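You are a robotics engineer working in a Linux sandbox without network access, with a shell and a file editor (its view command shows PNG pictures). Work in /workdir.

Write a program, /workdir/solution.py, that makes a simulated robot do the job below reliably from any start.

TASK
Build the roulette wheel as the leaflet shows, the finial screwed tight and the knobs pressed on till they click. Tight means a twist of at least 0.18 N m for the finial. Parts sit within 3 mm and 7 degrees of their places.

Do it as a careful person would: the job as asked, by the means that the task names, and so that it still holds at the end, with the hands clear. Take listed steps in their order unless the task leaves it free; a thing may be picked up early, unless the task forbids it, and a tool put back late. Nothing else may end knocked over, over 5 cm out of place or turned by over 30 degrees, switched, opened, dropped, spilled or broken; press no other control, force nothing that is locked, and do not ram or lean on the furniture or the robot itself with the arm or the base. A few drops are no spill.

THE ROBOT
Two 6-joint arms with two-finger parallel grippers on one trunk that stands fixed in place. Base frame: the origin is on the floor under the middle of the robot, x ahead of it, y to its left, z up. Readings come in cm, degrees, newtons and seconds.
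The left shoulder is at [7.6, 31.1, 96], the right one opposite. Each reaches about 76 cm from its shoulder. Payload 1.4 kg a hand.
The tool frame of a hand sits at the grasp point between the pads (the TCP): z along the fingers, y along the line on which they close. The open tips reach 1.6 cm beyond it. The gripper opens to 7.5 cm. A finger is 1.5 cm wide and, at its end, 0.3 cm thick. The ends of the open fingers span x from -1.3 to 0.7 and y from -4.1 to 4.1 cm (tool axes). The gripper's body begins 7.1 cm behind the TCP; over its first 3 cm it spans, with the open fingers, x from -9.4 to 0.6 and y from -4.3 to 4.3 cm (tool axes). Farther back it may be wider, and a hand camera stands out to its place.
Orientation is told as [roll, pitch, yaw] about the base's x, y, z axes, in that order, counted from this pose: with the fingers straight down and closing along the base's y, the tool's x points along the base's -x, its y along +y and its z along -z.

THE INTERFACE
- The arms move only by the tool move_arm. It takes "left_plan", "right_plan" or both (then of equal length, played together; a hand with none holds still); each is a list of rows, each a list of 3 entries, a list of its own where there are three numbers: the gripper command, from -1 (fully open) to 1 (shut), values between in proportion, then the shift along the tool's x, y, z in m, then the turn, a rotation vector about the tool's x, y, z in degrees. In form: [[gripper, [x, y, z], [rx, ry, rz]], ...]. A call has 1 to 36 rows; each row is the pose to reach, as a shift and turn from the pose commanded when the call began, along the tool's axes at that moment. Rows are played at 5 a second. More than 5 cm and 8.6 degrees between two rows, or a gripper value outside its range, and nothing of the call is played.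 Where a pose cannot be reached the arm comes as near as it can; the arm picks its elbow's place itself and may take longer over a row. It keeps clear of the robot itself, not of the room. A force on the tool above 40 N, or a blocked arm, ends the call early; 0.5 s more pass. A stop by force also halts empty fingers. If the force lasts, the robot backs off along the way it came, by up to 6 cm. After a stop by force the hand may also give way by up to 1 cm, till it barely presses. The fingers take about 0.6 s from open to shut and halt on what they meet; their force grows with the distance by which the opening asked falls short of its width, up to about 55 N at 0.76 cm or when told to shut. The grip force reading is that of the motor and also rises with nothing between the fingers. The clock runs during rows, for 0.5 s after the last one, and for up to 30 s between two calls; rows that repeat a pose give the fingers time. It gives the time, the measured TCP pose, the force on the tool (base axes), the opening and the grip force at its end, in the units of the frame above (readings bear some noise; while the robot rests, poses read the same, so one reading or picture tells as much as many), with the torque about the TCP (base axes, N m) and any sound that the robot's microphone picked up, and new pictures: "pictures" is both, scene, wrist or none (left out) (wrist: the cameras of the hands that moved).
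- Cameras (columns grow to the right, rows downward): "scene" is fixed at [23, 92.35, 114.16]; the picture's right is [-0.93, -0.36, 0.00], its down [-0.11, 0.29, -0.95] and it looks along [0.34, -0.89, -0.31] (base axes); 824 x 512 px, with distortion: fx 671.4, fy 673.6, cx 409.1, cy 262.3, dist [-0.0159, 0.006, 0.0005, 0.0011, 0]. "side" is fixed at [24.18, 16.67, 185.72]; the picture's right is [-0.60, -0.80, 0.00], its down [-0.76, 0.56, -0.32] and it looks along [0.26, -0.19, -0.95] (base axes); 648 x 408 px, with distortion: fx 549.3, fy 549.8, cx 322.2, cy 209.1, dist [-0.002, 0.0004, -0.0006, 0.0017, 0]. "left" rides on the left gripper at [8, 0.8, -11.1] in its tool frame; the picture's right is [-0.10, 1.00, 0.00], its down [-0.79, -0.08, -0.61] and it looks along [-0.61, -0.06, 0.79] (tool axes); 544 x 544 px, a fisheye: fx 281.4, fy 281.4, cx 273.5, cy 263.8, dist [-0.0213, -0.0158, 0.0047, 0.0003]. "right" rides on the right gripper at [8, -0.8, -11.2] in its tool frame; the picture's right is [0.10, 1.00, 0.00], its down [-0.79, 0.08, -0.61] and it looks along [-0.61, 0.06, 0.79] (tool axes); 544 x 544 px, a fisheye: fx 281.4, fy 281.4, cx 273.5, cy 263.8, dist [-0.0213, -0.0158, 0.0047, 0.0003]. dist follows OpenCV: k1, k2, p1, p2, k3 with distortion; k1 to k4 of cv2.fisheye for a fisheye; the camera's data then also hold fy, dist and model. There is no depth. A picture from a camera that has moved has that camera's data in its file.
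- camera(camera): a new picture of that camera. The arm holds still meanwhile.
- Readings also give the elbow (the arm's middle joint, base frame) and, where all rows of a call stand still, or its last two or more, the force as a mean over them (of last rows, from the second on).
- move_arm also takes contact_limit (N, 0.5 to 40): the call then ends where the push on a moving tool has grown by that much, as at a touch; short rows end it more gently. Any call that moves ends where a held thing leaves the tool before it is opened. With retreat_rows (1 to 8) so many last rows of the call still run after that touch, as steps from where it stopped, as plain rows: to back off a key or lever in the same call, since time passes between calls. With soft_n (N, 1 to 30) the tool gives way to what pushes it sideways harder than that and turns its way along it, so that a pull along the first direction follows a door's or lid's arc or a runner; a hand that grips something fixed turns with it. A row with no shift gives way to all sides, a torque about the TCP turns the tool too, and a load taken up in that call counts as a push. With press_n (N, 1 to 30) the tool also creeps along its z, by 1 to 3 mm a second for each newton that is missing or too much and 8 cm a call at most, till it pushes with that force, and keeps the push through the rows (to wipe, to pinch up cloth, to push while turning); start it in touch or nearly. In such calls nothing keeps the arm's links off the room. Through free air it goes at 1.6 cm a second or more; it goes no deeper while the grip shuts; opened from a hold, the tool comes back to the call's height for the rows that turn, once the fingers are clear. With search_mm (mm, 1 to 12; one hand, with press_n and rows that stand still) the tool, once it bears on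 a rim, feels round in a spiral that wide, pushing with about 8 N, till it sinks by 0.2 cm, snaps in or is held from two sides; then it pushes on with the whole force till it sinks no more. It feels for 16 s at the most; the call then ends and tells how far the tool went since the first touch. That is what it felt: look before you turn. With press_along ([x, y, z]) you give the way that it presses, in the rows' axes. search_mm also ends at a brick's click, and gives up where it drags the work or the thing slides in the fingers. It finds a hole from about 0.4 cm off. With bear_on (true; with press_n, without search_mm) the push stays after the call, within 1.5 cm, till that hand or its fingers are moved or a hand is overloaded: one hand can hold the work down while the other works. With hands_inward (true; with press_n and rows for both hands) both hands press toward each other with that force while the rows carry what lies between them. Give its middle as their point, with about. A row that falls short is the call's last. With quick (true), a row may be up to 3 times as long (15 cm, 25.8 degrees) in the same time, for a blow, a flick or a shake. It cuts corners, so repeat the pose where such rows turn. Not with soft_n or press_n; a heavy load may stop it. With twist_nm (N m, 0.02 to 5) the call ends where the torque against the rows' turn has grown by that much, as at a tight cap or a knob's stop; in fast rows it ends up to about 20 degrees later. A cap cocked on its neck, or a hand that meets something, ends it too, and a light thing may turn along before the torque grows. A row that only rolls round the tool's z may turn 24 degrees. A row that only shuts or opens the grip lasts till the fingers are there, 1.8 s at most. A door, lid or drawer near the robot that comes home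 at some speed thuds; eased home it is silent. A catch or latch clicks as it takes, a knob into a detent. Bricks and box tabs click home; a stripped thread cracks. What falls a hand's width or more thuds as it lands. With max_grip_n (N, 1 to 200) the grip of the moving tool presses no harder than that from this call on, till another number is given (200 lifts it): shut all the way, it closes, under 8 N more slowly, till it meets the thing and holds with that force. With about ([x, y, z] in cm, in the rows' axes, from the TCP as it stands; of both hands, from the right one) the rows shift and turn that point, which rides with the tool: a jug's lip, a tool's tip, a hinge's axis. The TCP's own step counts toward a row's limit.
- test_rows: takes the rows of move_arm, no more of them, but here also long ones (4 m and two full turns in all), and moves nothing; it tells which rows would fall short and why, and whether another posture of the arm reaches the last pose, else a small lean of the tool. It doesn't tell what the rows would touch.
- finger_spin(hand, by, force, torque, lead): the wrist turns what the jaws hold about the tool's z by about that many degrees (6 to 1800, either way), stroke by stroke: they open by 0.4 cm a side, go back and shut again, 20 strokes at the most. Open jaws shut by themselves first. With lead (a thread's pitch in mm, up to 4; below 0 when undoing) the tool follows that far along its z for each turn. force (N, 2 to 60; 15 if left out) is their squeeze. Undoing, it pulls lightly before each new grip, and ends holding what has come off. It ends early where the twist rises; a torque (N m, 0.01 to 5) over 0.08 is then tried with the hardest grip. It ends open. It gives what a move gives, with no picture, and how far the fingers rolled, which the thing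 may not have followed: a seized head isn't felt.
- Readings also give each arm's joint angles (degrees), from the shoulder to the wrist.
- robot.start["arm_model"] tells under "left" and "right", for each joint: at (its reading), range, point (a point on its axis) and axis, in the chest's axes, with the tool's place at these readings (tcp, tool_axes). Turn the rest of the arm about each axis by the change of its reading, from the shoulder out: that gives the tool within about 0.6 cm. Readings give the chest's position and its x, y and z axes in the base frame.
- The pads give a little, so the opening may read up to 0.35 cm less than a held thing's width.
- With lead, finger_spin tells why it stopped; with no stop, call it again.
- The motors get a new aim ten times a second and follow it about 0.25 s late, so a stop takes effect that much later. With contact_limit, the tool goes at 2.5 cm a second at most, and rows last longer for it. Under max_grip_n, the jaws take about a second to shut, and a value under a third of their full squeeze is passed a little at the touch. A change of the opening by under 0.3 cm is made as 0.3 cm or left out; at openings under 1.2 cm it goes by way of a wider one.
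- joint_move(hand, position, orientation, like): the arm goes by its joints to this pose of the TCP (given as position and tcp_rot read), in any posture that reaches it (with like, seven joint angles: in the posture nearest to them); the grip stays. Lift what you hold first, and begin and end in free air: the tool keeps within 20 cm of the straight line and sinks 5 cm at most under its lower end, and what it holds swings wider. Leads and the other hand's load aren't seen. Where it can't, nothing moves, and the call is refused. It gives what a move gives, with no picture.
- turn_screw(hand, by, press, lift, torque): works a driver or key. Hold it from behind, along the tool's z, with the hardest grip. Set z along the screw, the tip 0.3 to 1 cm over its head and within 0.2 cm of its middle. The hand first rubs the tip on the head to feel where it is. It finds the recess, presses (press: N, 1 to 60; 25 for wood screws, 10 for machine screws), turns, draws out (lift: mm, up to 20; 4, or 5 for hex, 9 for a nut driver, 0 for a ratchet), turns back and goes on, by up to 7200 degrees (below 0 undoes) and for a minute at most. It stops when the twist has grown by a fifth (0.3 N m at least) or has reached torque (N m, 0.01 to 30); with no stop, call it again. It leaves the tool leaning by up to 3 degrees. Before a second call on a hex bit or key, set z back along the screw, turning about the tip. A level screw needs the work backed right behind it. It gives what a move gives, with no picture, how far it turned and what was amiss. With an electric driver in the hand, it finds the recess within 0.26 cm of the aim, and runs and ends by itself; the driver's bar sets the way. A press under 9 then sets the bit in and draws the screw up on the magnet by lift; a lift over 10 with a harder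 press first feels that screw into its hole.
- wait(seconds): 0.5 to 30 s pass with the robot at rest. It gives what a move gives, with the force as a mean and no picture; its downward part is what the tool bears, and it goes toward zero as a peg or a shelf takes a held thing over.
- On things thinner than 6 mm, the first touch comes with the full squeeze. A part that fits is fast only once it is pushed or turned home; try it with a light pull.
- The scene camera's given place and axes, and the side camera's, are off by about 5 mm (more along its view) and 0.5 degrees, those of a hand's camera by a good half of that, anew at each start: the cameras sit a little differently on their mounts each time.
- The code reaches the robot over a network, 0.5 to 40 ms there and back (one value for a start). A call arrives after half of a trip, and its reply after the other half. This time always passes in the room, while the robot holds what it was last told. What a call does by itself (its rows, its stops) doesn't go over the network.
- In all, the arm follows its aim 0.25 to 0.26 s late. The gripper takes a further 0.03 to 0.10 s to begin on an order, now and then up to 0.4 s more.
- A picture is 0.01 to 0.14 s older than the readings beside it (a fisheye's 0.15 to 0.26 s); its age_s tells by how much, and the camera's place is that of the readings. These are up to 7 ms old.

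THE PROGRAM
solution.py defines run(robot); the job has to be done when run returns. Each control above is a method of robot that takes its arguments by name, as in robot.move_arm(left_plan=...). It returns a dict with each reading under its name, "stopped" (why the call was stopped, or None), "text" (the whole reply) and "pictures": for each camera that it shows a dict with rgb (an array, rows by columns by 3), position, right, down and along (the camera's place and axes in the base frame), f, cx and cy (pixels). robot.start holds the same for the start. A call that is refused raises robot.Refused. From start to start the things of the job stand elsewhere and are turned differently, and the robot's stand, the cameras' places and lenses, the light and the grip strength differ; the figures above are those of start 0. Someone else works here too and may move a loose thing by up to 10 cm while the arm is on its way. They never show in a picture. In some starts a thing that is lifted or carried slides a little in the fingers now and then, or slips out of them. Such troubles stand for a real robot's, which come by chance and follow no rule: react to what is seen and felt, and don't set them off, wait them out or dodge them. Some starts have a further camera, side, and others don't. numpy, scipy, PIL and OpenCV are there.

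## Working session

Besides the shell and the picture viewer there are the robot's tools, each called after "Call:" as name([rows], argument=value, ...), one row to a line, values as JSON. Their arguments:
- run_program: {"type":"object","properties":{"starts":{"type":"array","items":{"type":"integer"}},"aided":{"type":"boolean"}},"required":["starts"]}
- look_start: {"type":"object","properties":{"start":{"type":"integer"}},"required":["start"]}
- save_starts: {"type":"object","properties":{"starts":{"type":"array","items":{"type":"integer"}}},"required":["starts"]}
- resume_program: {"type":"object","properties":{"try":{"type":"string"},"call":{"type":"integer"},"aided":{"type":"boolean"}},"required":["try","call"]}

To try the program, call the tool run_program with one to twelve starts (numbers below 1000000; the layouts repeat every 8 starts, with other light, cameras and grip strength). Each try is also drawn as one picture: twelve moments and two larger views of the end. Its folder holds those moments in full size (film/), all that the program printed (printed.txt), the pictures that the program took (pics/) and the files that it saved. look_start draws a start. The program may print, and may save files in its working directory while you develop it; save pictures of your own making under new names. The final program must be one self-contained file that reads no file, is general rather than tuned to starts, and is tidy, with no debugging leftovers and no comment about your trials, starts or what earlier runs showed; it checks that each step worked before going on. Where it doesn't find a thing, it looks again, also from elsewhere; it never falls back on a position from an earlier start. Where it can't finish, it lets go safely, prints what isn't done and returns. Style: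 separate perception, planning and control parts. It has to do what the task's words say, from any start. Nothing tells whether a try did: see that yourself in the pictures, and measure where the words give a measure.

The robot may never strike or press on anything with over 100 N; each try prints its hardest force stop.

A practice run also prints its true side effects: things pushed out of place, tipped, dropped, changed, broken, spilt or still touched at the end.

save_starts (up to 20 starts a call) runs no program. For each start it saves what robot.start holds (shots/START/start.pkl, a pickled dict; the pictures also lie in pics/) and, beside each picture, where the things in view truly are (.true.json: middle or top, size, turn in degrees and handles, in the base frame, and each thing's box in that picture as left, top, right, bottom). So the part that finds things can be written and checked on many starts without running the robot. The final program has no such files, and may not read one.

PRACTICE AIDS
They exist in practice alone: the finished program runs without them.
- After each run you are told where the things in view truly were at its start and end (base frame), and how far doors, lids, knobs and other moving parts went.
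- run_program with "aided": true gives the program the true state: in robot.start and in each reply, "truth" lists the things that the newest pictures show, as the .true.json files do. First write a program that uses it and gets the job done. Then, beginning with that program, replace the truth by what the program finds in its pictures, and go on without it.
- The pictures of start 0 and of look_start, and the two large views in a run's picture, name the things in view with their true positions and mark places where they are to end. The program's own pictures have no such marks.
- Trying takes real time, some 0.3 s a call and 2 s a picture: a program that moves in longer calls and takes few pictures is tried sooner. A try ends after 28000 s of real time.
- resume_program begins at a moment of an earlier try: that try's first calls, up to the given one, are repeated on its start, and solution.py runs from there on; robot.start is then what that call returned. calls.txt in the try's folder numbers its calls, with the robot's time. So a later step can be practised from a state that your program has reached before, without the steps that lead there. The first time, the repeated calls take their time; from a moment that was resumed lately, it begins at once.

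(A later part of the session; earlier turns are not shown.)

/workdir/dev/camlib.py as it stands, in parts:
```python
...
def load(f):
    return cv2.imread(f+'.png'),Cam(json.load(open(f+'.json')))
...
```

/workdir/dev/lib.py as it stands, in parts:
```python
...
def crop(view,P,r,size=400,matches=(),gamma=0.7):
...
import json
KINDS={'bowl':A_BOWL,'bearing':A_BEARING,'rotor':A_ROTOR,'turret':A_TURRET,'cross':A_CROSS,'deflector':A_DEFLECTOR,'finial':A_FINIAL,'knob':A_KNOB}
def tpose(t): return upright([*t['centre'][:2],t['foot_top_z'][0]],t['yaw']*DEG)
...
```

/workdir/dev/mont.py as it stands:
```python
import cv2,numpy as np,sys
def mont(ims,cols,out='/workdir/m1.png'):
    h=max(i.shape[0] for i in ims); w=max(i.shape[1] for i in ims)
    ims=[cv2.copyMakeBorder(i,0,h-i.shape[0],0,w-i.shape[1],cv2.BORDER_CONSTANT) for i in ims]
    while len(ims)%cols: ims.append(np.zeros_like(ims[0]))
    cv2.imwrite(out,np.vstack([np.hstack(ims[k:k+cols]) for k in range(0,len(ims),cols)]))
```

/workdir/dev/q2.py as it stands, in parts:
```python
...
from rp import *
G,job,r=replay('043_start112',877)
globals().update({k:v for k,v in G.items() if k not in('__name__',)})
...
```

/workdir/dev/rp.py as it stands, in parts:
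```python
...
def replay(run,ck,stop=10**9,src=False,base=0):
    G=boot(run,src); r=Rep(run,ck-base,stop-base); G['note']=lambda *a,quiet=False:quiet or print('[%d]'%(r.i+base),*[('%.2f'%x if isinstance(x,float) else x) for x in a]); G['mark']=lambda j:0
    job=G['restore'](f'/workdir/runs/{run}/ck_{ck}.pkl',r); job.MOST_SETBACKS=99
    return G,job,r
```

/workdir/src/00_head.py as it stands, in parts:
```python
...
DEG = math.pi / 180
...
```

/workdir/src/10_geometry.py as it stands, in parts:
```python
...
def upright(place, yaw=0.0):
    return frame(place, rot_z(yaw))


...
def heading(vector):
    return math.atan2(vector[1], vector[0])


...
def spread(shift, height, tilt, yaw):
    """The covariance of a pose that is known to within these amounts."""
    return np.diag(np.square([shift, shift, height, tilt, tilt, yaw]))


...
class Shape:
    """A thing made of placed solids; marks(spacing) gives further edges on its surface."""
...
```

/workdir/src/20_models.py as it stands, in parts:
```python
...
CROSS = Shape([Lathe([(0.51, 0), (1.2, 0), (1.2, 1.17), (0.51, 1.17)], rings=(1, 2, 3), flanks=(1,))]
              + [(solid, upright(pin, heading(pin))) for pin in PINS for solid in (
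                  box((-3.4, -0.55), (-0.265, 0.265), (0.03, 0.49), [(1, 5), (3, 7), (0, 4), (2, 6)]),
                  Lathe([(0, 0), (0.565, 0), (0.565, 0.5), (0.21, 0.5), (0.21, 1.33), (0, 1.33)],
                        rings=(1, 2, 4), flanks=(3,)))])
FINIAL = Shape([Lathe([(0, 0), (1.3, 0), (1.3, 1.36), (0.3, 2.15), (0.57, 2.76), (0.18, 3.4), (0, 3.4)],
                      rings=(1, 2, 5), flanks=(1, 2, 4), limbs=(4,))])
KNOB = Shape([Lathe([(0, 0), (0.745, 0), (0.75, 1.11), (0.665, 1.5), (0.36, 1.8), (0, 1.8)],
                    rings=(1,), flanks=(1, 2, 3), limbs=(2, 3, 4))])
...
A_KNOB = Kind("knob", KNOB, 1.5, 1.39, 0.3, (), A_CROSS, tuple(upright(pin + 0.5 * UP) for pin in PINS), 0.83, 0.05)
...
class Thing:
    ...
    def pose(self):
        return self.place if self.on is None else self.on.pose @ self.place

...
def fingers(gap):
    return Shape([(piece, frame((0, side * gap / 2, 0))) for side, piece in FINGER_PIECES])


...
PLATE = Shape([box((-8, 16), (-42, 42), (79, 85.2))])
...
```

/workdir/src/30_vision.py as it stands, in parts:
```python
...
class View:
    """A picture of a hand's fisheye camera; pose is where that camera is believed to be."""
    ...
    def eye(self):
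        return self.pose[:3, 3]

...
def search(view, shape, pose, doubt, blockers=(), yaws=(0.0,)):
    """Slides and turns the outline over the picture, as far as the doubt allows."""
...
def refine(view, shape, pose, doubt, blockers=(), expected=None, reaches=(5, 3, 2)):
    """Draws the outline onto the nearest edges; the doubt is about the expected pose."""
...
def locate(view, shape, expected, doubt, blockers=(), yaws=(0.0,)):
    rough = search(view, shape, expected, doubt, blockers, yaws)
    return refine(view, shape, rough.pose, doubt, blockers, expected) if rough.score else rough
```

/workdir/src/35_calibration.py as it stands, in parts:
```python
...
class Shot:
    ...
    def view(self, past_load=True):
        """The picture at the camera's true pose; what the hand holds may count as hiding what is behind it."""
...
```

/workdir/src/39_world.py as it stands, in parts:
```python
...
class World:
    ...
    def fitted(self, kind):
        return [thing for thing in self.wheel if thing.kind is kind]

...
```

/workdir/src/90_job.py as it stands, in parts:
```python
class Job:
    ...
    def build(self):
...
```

```bash
cd /workdir; cat dev/ent.py | head -40; for s in 112 114 116 117; do echo == $s; awk '/PLAN knob/{f=1} f' runs/043_start$s/notes.txt | grep -E "PLAN|enter|see cross|TROUBLE|press (16|19|22)|spin|\] cross" | cut -c1-150; done
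```

```text
import re,glob,sys,numpy as np,math
for f in sorted(glob.glob('runs/%s_*/notes.txt'%sys.argv[1])):
    out=[]; first=None
    for l in open(f):
        m=re.search(r'PLAN (\w+) (\w+) \S+ lean (\S+) yaws (\S+) (\S+)',l)
        if m: plan=m.groups(); first=None
        m=re.search(r'(enter|entered) (\w+) (\S+) \[(.*?)\] (\d)',l)
        if m:
            y=math.radians(float(plan[4])); v=np.array(m[4].split(),float); v=np.array([[math.cos(y),math.sin(y)],[-math.sin(y),math.cos(y)]])@v
            if first is None: first=(float(m[3]),v)
            if m[1]=='entered':
                out.append('%s%s l%s h%.2f(%+.2f,%+.2f)%s'%(m[2][:3],plan[1][0],plan[2],first[0],*first[1],'' if m[5]=='5' else ' R%d>(%+.2f,%+.2f)'%(5-int(m[5]),*v))); first=None
        if 'does not go' in l: out.append('%s FAIL h%.2f'%(plan[0][:3],first[0])); first=None
    print(f[5:17],'; '.join(out))
== 112
[605 918s] PLAN knob left 1.6 lean 10 yaws 10 -26 [48.32 37.49] [48.69  8.82 84.76]
[618 935s] see cross 0.80 0.51 [ 0.06  0.13  0.12  0.21 -0.04 -0.26]
[620 938s] see cross 0.86 0.50 [ 0.01  0.   -0.05  0.11 -0.09  0.02]
[623 944s] enter knob 0.37 [ 0.07 -0.08] 5
[624 947s] entered knob -0.05 [0.1  0.04] 5
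[629 959s] press 16 21.91 [-0.39  0.46 -0.6  -3.63 -2.24 -0.19] snap
[635 968s] see cross 0.86 0.53 [-0.   -0.09 -0.01 -0.13 -0.12 -1.16]
[635 969s] spin left 57.05 57.05 15.00
[635 969s] TROUBLE a place is out of reach aim_for:1931 <paced:1963 <follow:1960 <travel:2016 <surround:2305
[640 975s] cross 0.79 [-0.08 -0.18 -0.02  0.2   0.2  -0.85]
[640 975s] spin left 56.42 56.42 15.00
[654 993s] cross 0.73 [-0.13  0.08  0.06 -0.14  0.57  0.48]
[654 995s] PLAN knob left 1.5 lean 10 yaws 6 -29 [55.48 35.06] [46.72  7.04 84.87]
[667 1011s] see cross 0.88 0.38 [ 0.1  -0.06  0.01 -0.16  0.1  -0.42]
[669 1014s] see cross 0.86 0.30 [ 0.02  0.05  0.03  0.04 -0.1   0.18]
[671 1018s] enter knob 0.40 [ 0.08 -0.05] 5
[672 1021s] entered knob -0.01 [0.13 0.05] 5
[677 1031s] press 16 22.35 [-0.76  0.32 -0.57 -1.99 -3.8  -0.18] snap
[683 1039s] see cross 0.85 0.31 [-0.06 -0.01  0.01 -0.01  0.18  0.03]
[683 1039s] spin left 90.17 90.17 20.00
[697 1061s] cross 0.74 [ 0.03 -0.   -0.18 -0.73  0.12  0.12]
[697 1062s] spin left 90.10 90.00 15.00
[711 1084s] cross 0.76 [ 0.05  0.17  0.08 -0.14  0.21  0.62]
[711 1084s] spin left 180.53 140.00 25.00
[726 1110s] cross 0.76 [-0.   -0.14 -0.02 -0.32  0.53 -1.05]
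[726 1110s] spin left 129.61 129.61 25.00
[740 1134s] cross 0.75 [ 0.   -0.   -0.1  -0.78 -0.26 -0.81]
[740 1134s] spin left 89.19 89.19 20.00
[754 1156s] cross 0.74 [ 0.02  0.13  0.07 -0.19 -0.17  0.97]
[754 1157s] spin left 180.84 140.00 25.00
[768 1181s] cross 0.75 [-0.1  -0.17  0.03 -0.01  0.46 -0.96]
[768 1181s] spin left 130.10 130.10 25.00
[784 1207s] cross 0.73 [-0.04  0.11 -0.04 -0.61  0.15 -0.36]
[784 1208s] spin left 89.56 89.56 15.00
[784 1208s] TROUBLE a place is out of reach aim_for:1931 <paced:1963 <follow:1960 <travel:2016 <surround:2305
[789 1214s] cross 0.74 [-0.09  0.    0.08 -0.28  0.19  0.16]
[789 1214s] spin left 89.76 89.76 15.00
[804 1235s] TROUBLE a place is out of reach aim_for:1931 <paced:1963 <follow:1960 <travel:2016 <go:2021
[809 1241s] cross 0.75 [ 0.18 -0.   -0.01 -0.09  0.11  0.43]
[809 1242s] spin left 180.33 140.00 25.00
[824 1266s] cross 0.74 [-0.04 -0.07  0.   -0.22  0.52 -0.45]
[824 1267s] spin left 129.97 129.97 25.00
[840 1291s] cross 0.71 [ 0.03  0.03 -0.1  -0.66 -0.05 -0.59]
[843 1294s] cross 0.70 [ 0.07 -0.02 -0.04 -0.22  0.76 -0.51]
[846 1298s] cross 0.80 [-0.04  0.12  0.11 -0.06  0.38 -0.35]
[846 1299s] PLAN knob left 2.6 lean 15 yaws 14 1 [57.42 42.92] [46.85  7.23 84.94]
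[859 1316s] see cross 0.84 0.51 [-0.06 -0.16 -0.07 -0.12  0.05 -0.48]
[861 1319s] see cross 0.89 0.39 [ 0.04  0.04 -0.02 -0.27  0.11 -0.02]
[864 1325s] enter knob 0.99 [0.14 0.03] 5
[865 1334s] enter knob 0.43 [-0.2   0.05] 4
[866 1337s] enter knob 0.30 [-0.21  0.02] 4
[867 1346s] enter knob 0.28 [-0.2   0.06] 3
[868 1356s] enter knob 0.29 [-0.27  0.  ] 2
[869 1365s] entered knob 0.26 [-0.26  0.04] 1
[874 1377s] press 16 16.28 [-0.87  0.28 -0.4  -2.35 -3.26 -0.25] 
[875 1380s] press 19 16.28 [-0.87  0.36 -0.41 -2.42 -3.36 -0.1 ] 
[877 1384s] TROUBLE a knob does not click on click_on:2268 <seat:2225 <put:2195 <fetch:2517 <advance:2502
[882 1391s] see cross 0.84 0.51 [ 0.02  0.08  0.03 -0.39  0.28  2.05]
[884 1393s] see cross 0.83 0.45 [-0.03 -0.   -0.01  0.08 -0.08  0.12]
[887 1399s] enter knob 0.40 [-0.09  0.02] 5
[888 1402s] entered knob 0.15 [-0.09  0.04] 5
[893 1413s] press 16 16.47 [-0.89  0.36 -0.53 -2.09 -3.31 -0.1 ] 
[894 1416s] press 19 16.47 [-0.93  0.35 -0.54 -2.18 -3.32 -0.15] 
[896 1421s] TROUBLE a knob does not click on click_on:2268 <seat:2225 <put:2195 <finish_carry:2528 <advance:2496
[901 1428s] see cross 0.87 0.50 [ 0.03  0.06  0.05 -0.32  0.14 -0.4 ]
[903 1431s] see cross 0.82 0.46 [-0.02 -0.06 -0.05 -0.03 -0.12  0.11]
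[905 1435s] enter knob 0.74 [-0.06 -0.01] 5
[906 1444s] entered knob 0.22 [-0.12  0.02] 4
[911 1455s] press 16 16.53 [-0.91  0.35 -0.5  -2.14 -3.38 -0.12] 
[912 1457s] press 19 16.53 [-0.89  0.4  -0.52 -2.07 -3.18 -0.17] 
[914 1462s] TROUBLE a knob does not click on click_on:2268 <seat:2225 <put:2195 <finish_carry:2528 <advance:2496
[927 1479s] cross 0.74 [-0.04 -0.06 -0.02 -0.24  0.18 -0.12]
[927 1480s] spin left 90.94 90.94 15.00
[927 1480s] TROUBLE a place is out of reach aim_for:1931 <paced:1963 <follow:1960 <travel:2016 <surround:2305
[932 1485s] cross 0.76 [ 0.02  0.09 -0.02 -0.43  0.16 -0.13]
[932 1485s] spin left 90.72 90.72 15.00
[950 1508s] cross 0.74 [ 0.16 -0.06 -0.07 -0.14 -0.31  0.64]
[950 1508s] spin left 180.61 140.00 25.00
[964 1529s] cross 0.76 [-0.08 -0.1   0.06 -0.11  0.45 -0.56]
[964 1530s] spin left 130.19 130.19 25.00
[978 1551s] cross 0.72 [-0.11  0.17  0.01 -0.2   0.33 -0.09]
[981 1554s] cross 0.69 [ 0.06  0.04  0.03  0.05  0.5  -0.03]
[984 1558s] cross 0.79 [-0.08  0.09  0.14 -0.22  0.47 -0.05]
[984 1559s] PLAN knob left 1.5 lean 10 yaws -10 -29 [40.01 24.01] [46.8   7.12 84.95]
[997 1575s] see cross 0.92 0.40 [ 0.02  0.1   0.   -0.01  0.05 -0.21]
[999 1578s] see cross 0.86 0.32 [-0.03 -0.06 -0.02 -0.15 -0.07  0.02]
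[1002 1584s] enter knob 0.40 [ 0.07 -0.08] 5
[1003 1586s] entered knob -0.07 [ 0.09 -0.05] 5
[1008 1598s] press 16 22.01 [-0.68  0.45 -0.63 -1.92 -3.6  -0.09] snap
[1014 1606s] see cross 0.86 0.33 [ 0.07  0.14 -0.03 -0.2   0.15  0.22]
[1014 1607s] spin left 89.68 89.68 15.00
[1014 1607s] TROUBLE a place is out of reach aim_for:1931 <paced:1963 <follow:1960 <travel:2016 <surround:2305
[1019 1612s] cross 0.66 [ 0.01 -0.05 -0.15 -1.04 -0.59  0.26]
[1022 1616s] cross 0.66 [ 0.17 -0.   -0.07 -0.11  0.81  0.56]
[1025 1620s] cross 0.74 [ 0.12  0.05 -0.05  0.13  0.23  1.1 ]
[1025 1620s] spin left 90.66 90.00 15.00
[1036 1635s] TROUBLE a place is out of reach aim_for:1931 <paced:1963 <settle:1974 <rise:2031 <spin:2418
[1037 1636s] TROUBLE a place is out of reach aim_for:1931 <paced:1963 <settle:1974 <rise:2031 <back_off:2572
[1038 1636s] TROUBLE a place is out of reach aim_for:1931 <paced:1963 <settle:1974 <rise:2031 <back_off:2572
== 114
[756 1215s] PLAN knob right 0.0 lean 10 yaws 64 1 [24.95  8.46] [ 38.58 -29.32  84.61]
[769 1231s] see cross 0.91 0.78 [-0.05 -0.07  0.12  0.45  0.21  0.43]
[771 1235s] see cross 0.90 0.76 [ 0.   -0.06 -0.01  0.12  0.   -0.05]
[774 1240s] enter knob 0.44 [0.1  0.05] 5
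[775 1242s] entered knob -0.05 [ 0.18 -0.02] 5
[780 1253s] press 16 35.11 [ 0.56  0.28 -0.48 -1.83  4.32 -0.1 ] 
[781 1256s] press 19 35.11 [ 0.55  0.29 -0.59 -1.94  4.51 -0.11] snap
[787 1264s] see cross 0.89 0.70 [-0.02 -0.    0.01  0.02  0.03 -0.24]
[787 1265s] PLAN knob right 0.0 lean 10 yaws 39 -10 [ 27.34 -12.82] [ 36.68 -35.59  84.72]
[801 1282s] see cross 0.89 0.70 [-0.05 -0.04 -0.04  0.03  0.1  -0.21]
[803 1285s] see cross 0.91 0.64 [ 0.04 -0.02 -0.02  0.11 -0.04 -0.03]
[805 1288s] enter knob 0.55 [0.04 0.04] 5
[806 1297s] entered knob 0.18 [ 0.01 -0.08] 4
[816 1314s] see cross 0.89 0.60 [-0.04  0.11 -0.01  0.25 -0.16 -1.51]
[816 1315s] PLAN knob right 0.3 lean 15 yaws 46 5 [42.04  7.23] [ 32.36 -27.64  84.66]
[830 1332s] see cross 0.89 0.68 [-0.08  0.08 -0.08  0.2   0.23 -1.93]
[832 1335s] see cross 0.89 0.61 [ 0.05  0.01  0.03 -0.07  0.03  0.02]
[834 1338s] enter knob 0.45 [0.13 0.07] 5
[835 1341s] entered knob -0.01 [0.12 0.1 ] 5
[840 1353s] press 16 32.86 [-0.35  0.43 -0.43 -4.38 -1.7  -0.01] snap
[846 1361s] see cross 0.89 0.50 [ 0.04 -0.08 -0.04  0.15 -0.01  0.71]
[846 1361s] PLAN knob right 0.7 lean 0 yaws 58 -23 [23.33 -1.76] [ 30.39 -33.57  84.61]
[859 1376s] see cross 0.91 0.39 [ 0.03 -0.04 -0.02 -0.06 -0.09  0.88]
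[862 1380s] see cross 0.90 0.30 [-0.01 -0.05 -0.    0.02 -0.01 -0.07]
[864 1385s] enter knob 0.42 [0.02 0.01] 5
[865 1388s] entered knob 0.04 [0.01 0.04] 5
[870 1399s] press 16 63.32 [-0.45 -0.31 -0.38  1.9  -4.11 -0.  ] snap
[876 1407s] see cross 0.91 0.33 [ 0.07  0.07 -0.07  0.26  0.16  0.12]
== 116
[582 946s] PLAN knob left 0.9 lean 5 yaws 37 -41 [26.2  32.63] [39.94  1.02 84.86]
[597 965s] see cross 0.92 0.41 [-0.12 -0.06  0.2  -0.16 -0.08  0.08]
[600 969s] see cross 0.88 0.31 [-0.06 -0.08  0.05 -0.05  0.25 -0.12]
[605 978s] enter knob 0.57 [-0.01 -0.08] 5
[606 987s] entered knob 0.04 [-0.01 -0.04] 4
[611 998s] press 16 25.66 [-0.5   0.52 -0.61 -3.42 -2.09 -0.  ] snap
[617 1008s] see cross 0.91 0.36 [0.02 0.11 0.01 0.11 0.12 2.12]
[617 1010s] PLAN knob left 2.3 lean 10 yaws 78 -48 [23.54 35.6 ] [38.08 -5.32 85.11]
[630 1027s] see cross 0.86 0.68 [ 0.06  0.06  0.01 -0.08  0.5   2.01]
[632 1030s] see cross 0.84 0.64 [ 0.05 -0.03  0.08 -0.12 -0.02 -0.05]
[635 1035s] enter knob 0.55 [-0.01 -0.06] 5
[636 1044s] entered knob -0.04 [-0.04 -0.03] 4
[641 1056s] press 16 21.80 [-0.58 -0.22 -0.76  2.7  -3.55  0.31] snap
[647 1066s] see cross 0.80 0.59 [-0.04  0.15 -0.09 -0.35  0.16 -1.52]
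[647 1068s] PLAN knob left 4.9 lean -5 yaws -39 57 [20.75 31.6 ] [26.    8.   74.54]
[665 1095s] PLAN knob right 1.0 lean 5 yaws 92 31 [26.12  7.88] [44.54 -6.89 85.19]
[681 1117s] see cross 0.83 0.62 [ 0.11 -0.01 -0.37  0.43  0.08 -0.96]
[683 1120s] see cross 0.87 0.53 [-0.06  0.12 -0.02  0.04  0.    0.02]
[686 1127s] enter knob 0.53 [-0.    0.02] 5
[687 1130s] entered knob 0.19 [ 0.07 -0.04] 5
[692 1142s] press 16 25.42 [ 0.27 -0.38 -0.51  3.43  2.36  0.33] snap
[698 1151s] see cross 0.86 0.44 [-0.07  0.02 -0.03  0.05 -0.05  0.96]
[698 1152s] spin right 174.06 174.06 10.00
[712 1177s] cross 0.69 [-0.03 -0.24  0.   -0.09  0.68  0.57]
[715 1182s] cross 0.69 [-0.22 -0.07  0.01  0.18  0.15 -0.08]
[718 1186s] cross 0.71 [-0.13  0.01 -0.07  0.22 -0.34  1.  ]
[718 1186s] TROUBLE the bowl is not to be found find_cross:2436 <present_pin:2557 <advance:2501 <build:2484
[726 1199s] cross 0.69 [ 0.19 -0.06  0.07 -0.69 -0.13  0.12]
[729 1204s] cross 0.70 [ 0.02 -0.05 -0.01 -0.04  0.05 -1.02]
[732 1208s] cross 0.72 [ 0.    0.16 -0.1   0.33 -0.05  0.37]
[732 1208s] TROUBLE the bowl is not to be found find_cross:2436 <present_pin:2557 <advance:2501 <build:2484
[740 1220s] cross 0.71 [ 0.01 -0.14  0.04 -0.77 -0.17  0.22]
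[743 1225s] cross 0.70 [-0.14 -0.07 -0.01 -0.15 -0.16 -1.33]
[746 1229s] cross 0.72 [ 0.02 -0.02 -0.14  0.4  -0.05  0.25]
[746 1229s] TROUBLE the bowl is not to be found find_cross:2436 <present_pin:2557 <advance:2501 <build:2484
[754 1240s] cross 0.70 [ 0.24 -0.07  0.02 -0.71 -0.18  0.46]
[757 1245s] cross 0.68 [-0.02  0.11 -0.06  0.05  0.29  0.04]
[760 1249s] cross 0.74 [ 0.1   0.13 -0.08  0.24 -0.18  0.73]
[760 1250s] spin right 181.05 181.05 10.00
[775 1275s] cross 0.69 [ 0.15  0.02  0.13 -0.14 -0.62  0.09]
[778 1280s] cross 0.70 [-0.06  0.18 -0.06  0.31  1.22  0.07]
[781 1283s] cross 0.64 [-0.08  0.34  0.   -1.44 -1.09 -4.27]
[781 1283s] TROUBLE the bowl is not to be found find_cross:2436 <present_pin:2557 <advance:2501 <build:2484
[789 1295s] cross 0.69 [ 0.12  0.06 -0.09  0.12 -1.45  0.92]
[792 1300s] cross 0.67 [-0.2   0.15 -0.08  0.08  0.96 -0.32]
[795 1304s] cross 0.64 [-0.2   0.23 -0.04 -1.66 -0.98 -4.68]
[795 1304s] TROUBLE the bowl is not to be found find_cross:2436 <present_pin:2557 <advance:2501 <build:2484
[803 1314s] cross 0.68 [ 0.12  0.17  0.1  -0.35 -0.45 -0.13]
[806 1319s] cross 0.68 [-0.06  0.26 -0.07  0.07  0.69 -0.21]
[809 1323s] cross 0.66 [-0.55 -0.08  0.29 -1.46 -1.38 -5.09]
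[809 1323s] TROUBLE the bowl is not to be found find_cross:2436 <present_pin:2557 <advance:2501 <build:2484
[817 1334s] cross 0.70 [ 0.04  0.14 -0.02 -0.66 -1.42  0.48]
[820 1339s] cross 0.66 [-0.19  0.07  0.01  0.08  0.89 -0.22]
[823 1343s] cross 0.68 [-0.38  0.39 -0.04 -1.54 -0.75 -4.22]
[823 1343s] TROUBLE the bowl is not to be found find_cross:2436 <present_pin:2557 <advance:2501 <build:2484
[831 1353s] cross 0.71 [ 0.18  0.12  0.02 -0.02 -0.4  -0.13]
[834 1358s] cross 0.67 [-0.03  0.25 -0.12  0.35  1.01 -0.28]
[837 1362s] cross 0.67 [-0.11  0.33 -0.02 -1.75 -0.62 -4.17]
[837 1362s] TROUBLE the bowl is not to be found find_cross:2436 <present_pin:2557 <advance:2501 <build:2484
[845 1373s] cross 0.70 [ 0.21 -0.04 -0.08  0.56 -1.13  0.79]
[848 1377s] cross 0.67 [-0.24  0.3  -0.1   0.24  0.86 -0.26]
[851 1381s] cross 0.66 [-0.34  0.27 -0.02 -1.67 -0.25 -4.15]
[851 1381s] TROUBLE the bowl is not to be found find_cross:2436 <present_pin:2557 <advance:2501 <build:2484
[859 1391s] cross 0.68 [ 0.23  0.2  -0.05 -0.25 -1.07  0.41]
[862 1396s] cross 0.68 [-0.02  0.22 -0.05  0.16  0.88 -0.4 ]
[865 1399s] cross 0.65 [-0.18  0.13  0.12  0.25 -0.4  -0.66]
[865 1399s] TROUBLE the bowl is not to be found find_cross:2436 <present_pin:2557 <advance:2501 <build:2484
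[873 1410s] cross 0.71 [ 0.21  0.03 -0.08  0.27 -0.42  0.02]
[876 1414s] cross 0.68 [-0.18  0.22 -0.11  0.27  0.98 -0.53]
[879 1418s] cross 0.64 [ 0.11  0.35 -0.21 -1.81 -1.8  -6.02]
[879 1418s] TROUBLE the bowl is not to be found find_cross:2436 <present_pin:2557 <advance:2501 <build:2484
== 117
[536 853s] PLAN knob right 0.0 lean 10 yaws 48 -11 [30.42 -2.85] [ 28.41 -34.21  85.08]
[549 869s] see cross 0.88 0.62 [-0.02 -0.1  -0.08  0.05 -0.07 -0.04]
[551 872s] see cross 0.88 0.59 [-0.    0.04  0.01  0.05  0.18 -0.02]
[553 876s] enter knob 0.42 [ 0.13 -0.03] 5
[554 879s] entered knob -0.01 [ 0.12 -0.01] 5
[559 890s] press 16 47.87 [-0.56 -0.28 -0.41  2.84 -3.47  0.1 ] 
[560 893s] press 19 47.87 [-0.58 -0.28 -0.51  2.8  -3.67  0.  ] snap
[566 901s] see cross 0.88 0.63 [ 0.05  0.07 -0.02 -0.   -0.11 -0.37]
[566 902s] PLAN knob right 0.0 lean 10 yaws 60 5 [24.42  1.23] [ 29.55 -27.93  85.02]
[579 920s] see cross 0.86 0.62 [ 0.09  0.1  -0.01 -0.08 -0.02 -0.32]
[581 923s] see cross 0.86 0.57 [ 0.    0.   -0.02 -0.04  0.01 -0.06]
[583 928s] enter knob 0.62 [-0.03  0.02] 5
[584 938s] enter knob 0.60 [-0.03 -0.03] 4
[585 948s] enter knob 0.61 [-0.09  0.01] 3
[586 959s] enter knob 0.58 [-0.11  0.01] 2
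[587 969s] enter knob 0.52 [-0.15  0.11] 1
[588 979s] enter knob 0.45 [-0.15  0.21] 0
[588 979s] entered knob 0.45 [-0.15  0.21] 0
[593 990s] press 16 43.81 [-0.14  0.54  0.2  -3.81 -3.23  0.  ] 
[594 993s] press 19 43.81 [-0.16  0.51  0.1  -3.83 -3.03 -0.09] 
[595 995s] press 22 43.81 [-0.21  0.49 -0.03 -3.74 -2.92 -0.17] 
[598 1002s] TROUBLE a knob does not click on click_on:2268 <seat:2225 <put:2195 <fetch:2517 <advance:2502
[603 1010s] see cross 0.83 0.71 [-0.05 -0.03  0.03  0.44 -0.11 -9.52]
[605 1013s] see cross 0.87 0.60 [ 0.03  0.03 -0.03  0.03 -0.14  0.07]
[607 1018s] enter knob 0.45 [ 0.14 -0.05] 5
[608 1021s] entered knob -0.02 [ 0.16 -0.02] 5
[613 1032s] press 16 45.20 [-0.41  0.6  -0.53 -4.04 -1.38 -0.24] snap
[619 1042s] see cross 0.87 0.48 [ 0.02 -0.11 -0.02 -0.01 -0.07  1.32]
[622 1045s] cross 0.67 [ 0.05 -0.05  0.04 -0.51  0.08  0.78]
[625 1049s] cross 0.77 [ 0.05 -0.12  0.04 -0.02 -0.06  1.67]
[625 1050s] PLAN knob right 0.6 lean 15 yaws 44 -12 [44.05  7.22] [ 34.29 -35.76  85.02]
[638 1070s] see cross 0.84 0.53 [ 0.   -0.   -0.04  0.26 -0.23 -0.57]
[640 1073s] see cross 0.84 0.49 [ 0.01 -0.   -0.02 -0.09 -0.27 -0.14]
[642 1078s] enter knob 0.56 [0.11 0.06] 5
[643 1088s] entered knob 0.24 [0.03 0.01] 4
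[648 1100s] press 16 31.24 [ 0.23 -0.57 -0.44  4.1   2.44  0.19] snap
[654 1111s] see cross 0.81 0.50 [-0.02  0.18 -0.04 -0.14 -0.48 -1.05]
[654 1112s] PLAN knob right 7.0 lean -20 yaws 7 61 [16.6  -5.37] [ 36.38 -29.72  84.96]
[673 1141s] see cross 0.85 0.39 [-0.29  0.11 -0.52  0.06  0.29 -0.58]
[675 1145s] see cross 0.83 0.40 [0.02 0.07 0.07 0.08 0.3  0.01]
[677 1151s] enter knob 0.78 [ 0.11 -0.05] 5
[678 1162s] enter knob 0.76 [ 0.14 -0.02] 4
[679 1172s] enter knob 0.76 [ 0.17 -0.06] 3
[680 1184s] enter knob 0.76 [ 0.19 -0.1 ] 2
[681 1194s] enter knob 0.72 [ 0.18 -0.03] 1
[682 1205s] enter knob 0.72 [ 0.2  -0.08] 0
[682 1205s] TROUBLE the knob does not go into its seat enter:2251 <seat:2223 <put:2195 <fetch:2517 <advance:2502
[687 1214s] see cross 0.82 0.47 [ 0.07 -0.12  0.05  0.11  0.06 -1.72]
[689 1218s] see cross 0.84 0.42 [ 0.   -0.02 -0.    0.2   0.1  -0.05]
[691 1224s] enter knob 0.68 [0.1  0.01] 5
[692 1235s] enter knob 0.68 [0.12 0.02] 4
[693 1247s] enter knob 0.66 [ 0.19 -0.13] 3
[694 1258s] enter knob 0.65 [ 0.23 -0.21] 2
[695 1267s] enter knob 0.62 [ 0.22 -0.15] 1
[696 1277s] enter knob 0.59 [ 0.26 -0.11] 0
[696 1277s] TROUBLE the knob does not go into its seat enter:2251 <seat:2223 <put:2195 <finish_carry:2528 <advance:2496
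[701 1286s] see cross 0.67 0.39 [-0.39  0.   -0.48  0.15  0.44 -1.64]
[701 1286s] TROUBLE the cross is not to be found look:2121 <seat:2220 <put:2195 <finish_carry:2528 <advance:2496
[703 1289s] TROUBLE the bowl is nowhere to be seen seek_bowl:2100 <recover:2579 <build:2483
[716 1307s] cross 0.71 [ 0.26  0.    0.31  1.12 -1.05 -3.78]
[719 1310s] cross 0.63 [-0.08  0.    0.5   0.94  0.64 -5.04]
[722 1315s] cross 0.72 [ 0.15  0.01  0.45  0.01  0.06 -3.73]
[722 1315s] TROUBLE the bowl is not to be found find_cross:2436 <present_pin:2557 <advance:2501 <build:2484
[730 1326s] cross 0.61 [ 0.16 -0.06  0.07 -0.89 -0.76 -5.35]
[733 1330s] cross 0.71 [ 0.18 -0.25  0.09  0.07 -0.24 -3.43]
[736 1335s] cross 0.64 [ 0.11 -0.09 -0.37  0.22 -0.34 -4.94]
[736 1335s] TROUBLE the bowl is not to be found find_cross:2436 <present_pin:2557 <advance:2501 <build:2484
[744 1347s] cross 0.65 [ 0.04  0.02  0.08  0.08 -0.36 -4.16]
[747 1351s] cross 0.73 [ 0.02 -0.1   0.06 -0.64 -0.2  -3.6 ]
[747 1351s] PLAN knob right 0.0 lean 10 yaws 38 -0 [34.07 -7.96] [ 36.49 -30.11  85.  ]
[760 1368s] see cross 0.90 0.48 [-0.01  0.08  0.12  0.53 -0.05 -0.46]
[762 1371s] see cross 0.88 0.47 [ 0.   -0.01 -0.04  0.23 -0.29  0.03]
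[764 1375s] enter knob 0.50 [0.07 0.  ] 5
[765 1377s] entered knob -0.09 [0.2  0.02] 5
[770 1388s] press 16 38.04 [ 0.62  0.25 -0.61 -1.19  4.72  0.01] snap
[776 1396s] see cross 0.89 0.41 [-0.08  0.02  0.03  0.11  0.13  0.18]
```

```bash
cd /workdir; python - <<'E'
import re,glob,numpy as np,collections
np.set_printoptions(precision=2,suppress=True,linewidth=200)
D=collections.defaultdict(list)
for f in glob.glob('runs/043_*/notes.txt'):
    for l in open(f):
        m=re.search(r'confirm (\w+) (\S+) (\S+) \[(.*)\]',l)
        if m: v=np.array(m[4].split(),float); D[m[1]].append([float(m[2]),float(m[3]),np.hypot(*v[:2]),v[2],np.hypot(*v[3:5])])
for k,v in D.items():
    v=np.array(v); print(k,len(v),'min',v.min(0),'max',v.max(0))
D=collections.defaultdict(list)
for f in glob.glob('runs/043_*/notes.txt'):
    for l in open(f):
        m=re.search(r'see (\w+) (\S+) (\S+) \[(.*)\]',l)
        if m: D[m[1]].append(float(m[2]))
for k,v in D.items(): print(k,len(v),np.sort(v)[:12],np.median(v))
E
grep -h "twists\|braking" runs/043_*/notes.txt | cut -c1-200
```

```text
deflector 47 min [ 0.79  1.    0.   -0.09  0.03] max [0.96 1.   0.08 0.24 4.71]
bearing 4 min [ 0.89  0.71  0.04 -0.09  0.37] max [ 0.91  0.85  0.08 -0.    0.77]
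rotor 4 min [ 0.85  0.96  0.03 -0.07  0.17] max [ 0.91  1.    0.06 -0.01  1.18]
turret 4 min [ 0.81  0.95  0.01 -0.11  0.18] max [0.87 0.95 0.1  0.   0.31]
cross 4 min [0.85 0.73 0.04 0.02 0.45] max [0.91 0.94 0.16 0.12 0.93]
finial 4 min [0.87 1.   0.02 0.01 0.56] max [0.9  1.   0.07 0.17 1.86]
knob 14 min [ 0.87  0.95  0.01 -0.12  0.57] max [0.99 1.   0.11 0.13 1.62]
tray 57 [0.97 0.97 0.97 0.97 0.98 0.98 0.98 0.98 0.98 0.98 0.98 0.98] 0.99
deflector 159 [0.36 0.38 0.4  0.41 0.41 0.42 0.73 0.74 0.76 0.77 0.78 0.78] 0.89
bowl 180 [0.64 0.64 0.68 0.68 0.69 0.69 0.69 0.69 0.71 0.71 0.71 0.71] 0.83
bearing 26 [0.17 0.56 0.57 0.59 0.69 0.72 0.77 0.84 0.86 0.86 0.86 0.88] 0.885
rotor 52 [0.7  0.82 0.84 0.84 0.84 0.85 0.85 0.85 0.86 0.86 0.87 0.87] 0.89
turret 12 [0.88 0.89 0.9  0.9  0.91 0.91 0.91 0.93 0.94 0.94 0.95 0.96] 0.91
cross 67 [0.67 0.74 0.77 0.78 0.8  0.8  0.8  0.81 0.82 0.82 0.83 0.83] 0.86
finial 96 [0.   0.71 0.73 0.76 0.77 0.77 0.77 0.78 0.79 0.79 0.8  0.8 ] 0.86
knob 50 [0.89 0.89 0.9  0.91 0.91 0.92 0.93 0.93 0.93 0.93 0.93 0.93] 0.96
[576 860s] braking 11.09 [-0.63 -0.54 -1.13 -1.65  1.14  0.21]
[593 895s] twists 0.06 [0.   0.01 0.1  0.15 0.18 0.24 0.29 0.3 ]
[717 1125s] braking 9.02 [-0.21  0.56 -1.01  1.62 -0.08  0.05]
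[744 1191s] twists 0.04 [0.   0.2  0.1  0.11 0.14 0.17 0.23 0.28 0.3  0.35]
[546 876s] braking 13.18 [-0.62  0.58 -1.05  1.49  1.52  0.32]
[567 919s] twists 0.05 [0.   0.08 0.1  0.08 0.12 0.16 0.2  0.21 0.29 0.29]
[508 802s] braking 9.51 [-0.25  0.49 -1.15  1.25  0.54 -0.02]
[524 831s] twists 0.04 [0.   0.06 0.1  0.14 0.18 0.22 0.32 0.3 ]
```

```bash
cd /workdir; cat > dev/cross_data.py <<'E'
import sys; sys.path.insert(0,'dev')
from rp import *
import re
D=[]
for run,ck in (('043_start112',635),('043_start116',698),('043_start117',619)):
    G,job,r=replay(run,ck); G['note']=lambda *a,**k:0
    loc=G['locate']
    def L(view,shape,expected,doubt,blockers=(),yaws=(0.,)):
        if shape is G['CROSS'] and len(yaws)>10:
            w=job.world
            D.append(dict(run=run,call=r.i,rgb=view.rgb,lens=dict(f=view.focal[0],fy=view.focal[1],cx=view.centre[0],cy=view.centre[1],dist=view.lens),cam=view.pose,hand=view.hand,cross=expected,knobs=[k.place for k in w.fitted(G['A_KNOB'])],finial=w.fitted(G['A_FINIAL'])[0].pose))
        return loc(view,shape,expected,doubt,blockers,yaws)
    G['locate']=L
    try: job.build()
    except Exception as e: print(run,repr(e)[:60],len(D))
pickle.dump(D,open('/tmp/cross.pkl','wb'))
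E
python dev/cross_data.py; cat > dev/cross_an.py <<'E'
exec(open('dev/lib.py').read())
D=pickle.load(open('/tmp/cross.pkl','rb'))
ims=[]
for d in D[:24]+D[24:60:5]+D[-11:]:
    v=View(dict(rgb=d['rgb'],**d['lens']),d['cam']); v.hand=d['hand']; v.blockers=[(fingers(7.5),d['hand'],0.08),(PLATE,np.eye(4),1.3)]
    bl=[(FINIAL,d['finial'],0.05)]
    S=Shape(CROSS.solids+[(KNOB.solids[0][0],p) for p in d['knobs']])
    m0=locate(v,CROSS,d['cross'],spread(.4,.3,.5*DEG,30*DEG),bl,np.arange(-45,45,5)*DEG)
    M=[refine(v,S,m0.pose@upright((0,0,0),q*90*DEG),spread(.3,.3,.5*DEG,3*DEG),bl) for q in range(4)]
    K=[locate(v,KNOB,m0.pose@p,spread(.1,.1,DEG,DEG),bl) for p in A_KNOB.seats]
    print(d['run'][-3:],d['call'],[int(round(heading(p[:3,3])/DEG/90))%4 for p in d['knobs']],'%.2f'%m0.score,np.array([m.score for m in M]),np.array([m.score for m in K]),np.array([m.share for m in K]))
    if len(ims)<40: ims.append(crop(v,d['cross'][:3,3],6.5,400,[max(M,key=lambda m:m.score)]))
cv2.imwrite('m1.png',np.vstack([np.hstack([ims[k] for k in r]) for r in ((2,3,4),(25,26,34))]))
E
python dev/cross_an.py
```

```text
043_start112 End((788, 'move_arm')) 9
043_start116 End((880, 'move_arm')) 45
112 640 [1] 0.79 [0.83 0.76 0.75 0.74] [0.55 0.98 0.72 0.61] [1.   1.   1.   0.79]
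112 654 [1] 0.73 [0.79 0.71 0.69 0.72] [0.   0.95 0.77 0.63] [0.   1.   0.93 1.  ]
112 697 [1, 2] 0.74 [0.79 0.78 0.68 0.7 ] [0.66 0.   0.96 0.76] [1.   0.   1.   0.87]
112 711 [1, 2] 0.76 [0.71 0.67 0.78 0.8 ] [0.98 0.   0.6  0.62] [1. 0. 1. 1.]
112 726 [1, 2] 0.76 [0.76 0.85 0.77 0.69] [0.58 0.59 0.97 0.95] [1.   0.86 1.   1.  ]
112 740 [1, 2] 0.75 [0.78 0.79 0.71 0.72] [0.61 0.   0.97 0.71] [1.   0.   1.   0.79]
112 754 [1, 2] 0.74 [0.69 0.66 0.78 0.79] [0.98 0.   0.6  0.75] [1.   0.   1.   0.92]
112 768 [1, 2] 0.75 [0.75 0.84 0.74 0.66] [0.5  0.57 0.97 0.95] [1.   0.82 1.   1.  ]
112 784 [1, 2] 0.73 [0.78 0.77 0.68 0.69] [0.62 0.   0.97 0.76] [1.   0.   1.   0.94]
116 712 [1, 2, 3] 0.69 [0.85 0.8  0.77 0.74] [0.6  0.95 0.98 0.96] [1.  0.5 1.  1. ]
116 715 [1, 2, 3] 0.69 [0.82 0.72 0.78 0.76] [0.67 0.99 0.98 0.97] [1.   1.   1.   0.79]
116 718 [1, 2, 3] 0.71 [0.84 0.78 0.83 0.77] [0.6  0.93 0.   0.93] [1. 1. 0. 1.]
116 726 [1, 2, 3] 0.69 [0.84 0.77 0.76 0.72] [0.66 0.98 0.98 0.95] [1.   0.44 1.   1.  ]
116 729 [1, 2, 3] 0.70 [0.83 0.75 0.8  0.8 ] [0.65 0.99 0.98 0.98] [1.   1.   1.   0.76]
116 732 [1, 2, 3] 0.72 [0.83 0.76 0.81 0.74] [0.65 0.98 0.   0.97] [1. 1. 0. 1.]
116 740 [1, 2, 3] 0.71 [0.86 0.79 0.76 0.74] [0.6  0.97 0.98 0.91] [1.   0.49 1.   1.  ]
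116 743 [1, 2, 3] 0.70 [0.81 0.73 0.78 0.76] [0.65 0.98 0.98 0.94] [1.   1.   1.   0.77]
116 746 [1, 2, 3] 0.72 [0.83 0.77 0.81 0.75] [0.64 0.95 0.   0.95] [1. 1. 0. 1.]
116 754 [1, 2, 3] 0.70 [0.84 0.8  0.75 0.73] [0.71 0.99 0.98 0.96] [1.   0.43 1.   1.  ]
116 757 [1, 2, 3] 0.68 [0.82 0.72 0.78 0.79] [0.71 0.99 0.98 0.98] [1.   1.   1.   0.75]
116 760 [1, 2, 3] 0.74 [0.84 0.78 0.84 0.77] [0.55 0.97 0.   0.95] [1. 1. 0. 1.]
116 775 [1, 2, 3] 0.69 [0.71 0.77 0.83 0.73] [0.91 0.98 0.69 0.92] [1.   0.46 1.   1.  ]
116 778 [1, 2, 3] 0.70 [0.74 0.76 0.84 0.8 ] [0.98 0.98 0.62 0.98] [1.   1.   1.   0.71]
116 781 [1, 2, 3] 0.64 [0.72 0.67 0.76 0.72] [0.67 0.96 0.   0.88] [1. 1. 0. 1.]
116 789 [1, 2, 3] 0.69 [0.73 0.78 0.83 0.73] [0.95 0.95 0.68 0.93] [1.   0.44 1.   1.  ]
116 809 [1, 2, 3] 0.66 [0.73 0.73 0.76 0.72] [0.62 0.8  0.   0.96] [1. 1. 0. 1.]
116 834 [1, 2, 3] 0.67 [0.74 0.75 0.83 0.78] [0.97 0.98 0.52 0.97] [1.   1.   1.   0.71]
116 859 [1, 2, 3] 0.68 [0.73 0.79 0.83 0.73] [0.95 0.98 0.75 0.95] [1.   0.37 1.   1.  ]
116 879 [1, 2, 3] 0.64 [0.73 0.68 0.77 0.74] [0.66 0.97 0.   0.7 ] [1. 1. 0. 1.]
117 722 [2, 1, 3] 0.72 [0.87 0.75 0.78 0.83] [0.69 0.95 0.94 0.88] [1.   1.   1.   0.83]
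117 747 [2, 1, 3] 0.73 [0.87 0.75 0.77 0.8 ] [0.61 0.96 0.95 0.91] [1.   1.   1.   0.72]
116 879 [1, 2, 3] 0.64 [0.73 0.68 0.77 0.74] [0.66 0.97 0.   0.7 ] [1. 1. 0. 1.]
117 622 [2, 1] 0.67 [0.89 0.76 0.64 0.74] [0.6  0.99 0.99 0.6 ] [0.44 1.   1.   1.  ]
117 625 [2, 1] 0.77 [0.89 0.77 0.68 0.8 ] [0.62 0.95 0.89 0.51] [1.  1.  1.  0.8]
117 716 [2, 1, 3] 0.71 [0.85 0.75 0.76 0.76] [0.51 0.92 0.97 0.95] [1.   1.   0.79 1.  ]
117 719 [2, 1, 3] 0.63 [0.86 0.79 0.7  0.66] [0.6  0.94 0.99 0.99] [1.   0.49 1.   1.  ]
117 722 [2, 1, 3] 0.72 [0.87 0.75 0.78 0.83] [0.69 0.95 0.94 0.88] [1.   1.   1.   0.83]
117 730 [2, 1, 3] 0.61 [0.86 0.78 0.73 0.77] [0.6  0.99 0.99 0.96] [0.54 1.   1.   1.  ]
117 733 [2, 1, 3] 0.71 [0.87 0.74 0.78 0.81] [0.71 0.96 0.89 0.86] [1.   1.   1.   0.78]
117 736 [2, 1, 3] 0.64 [0.87 0.77 0.76 0.74] [0.72 0.93 0.97 0.97] [1. 1. 1. 1.]
117 744 [2, 1, 3] 0.65 [0.91 0.81 0.76 0.81] [0.58 0.99 0.99 0.96] [0.43 1.   1.   1.  ]
117 747 [2, 1, 3] 0.73 [0.87 0.75 0.77 0.8 ] [0.61 0.96 0.95 0.91] [1.   1.   1.   0.72]
```

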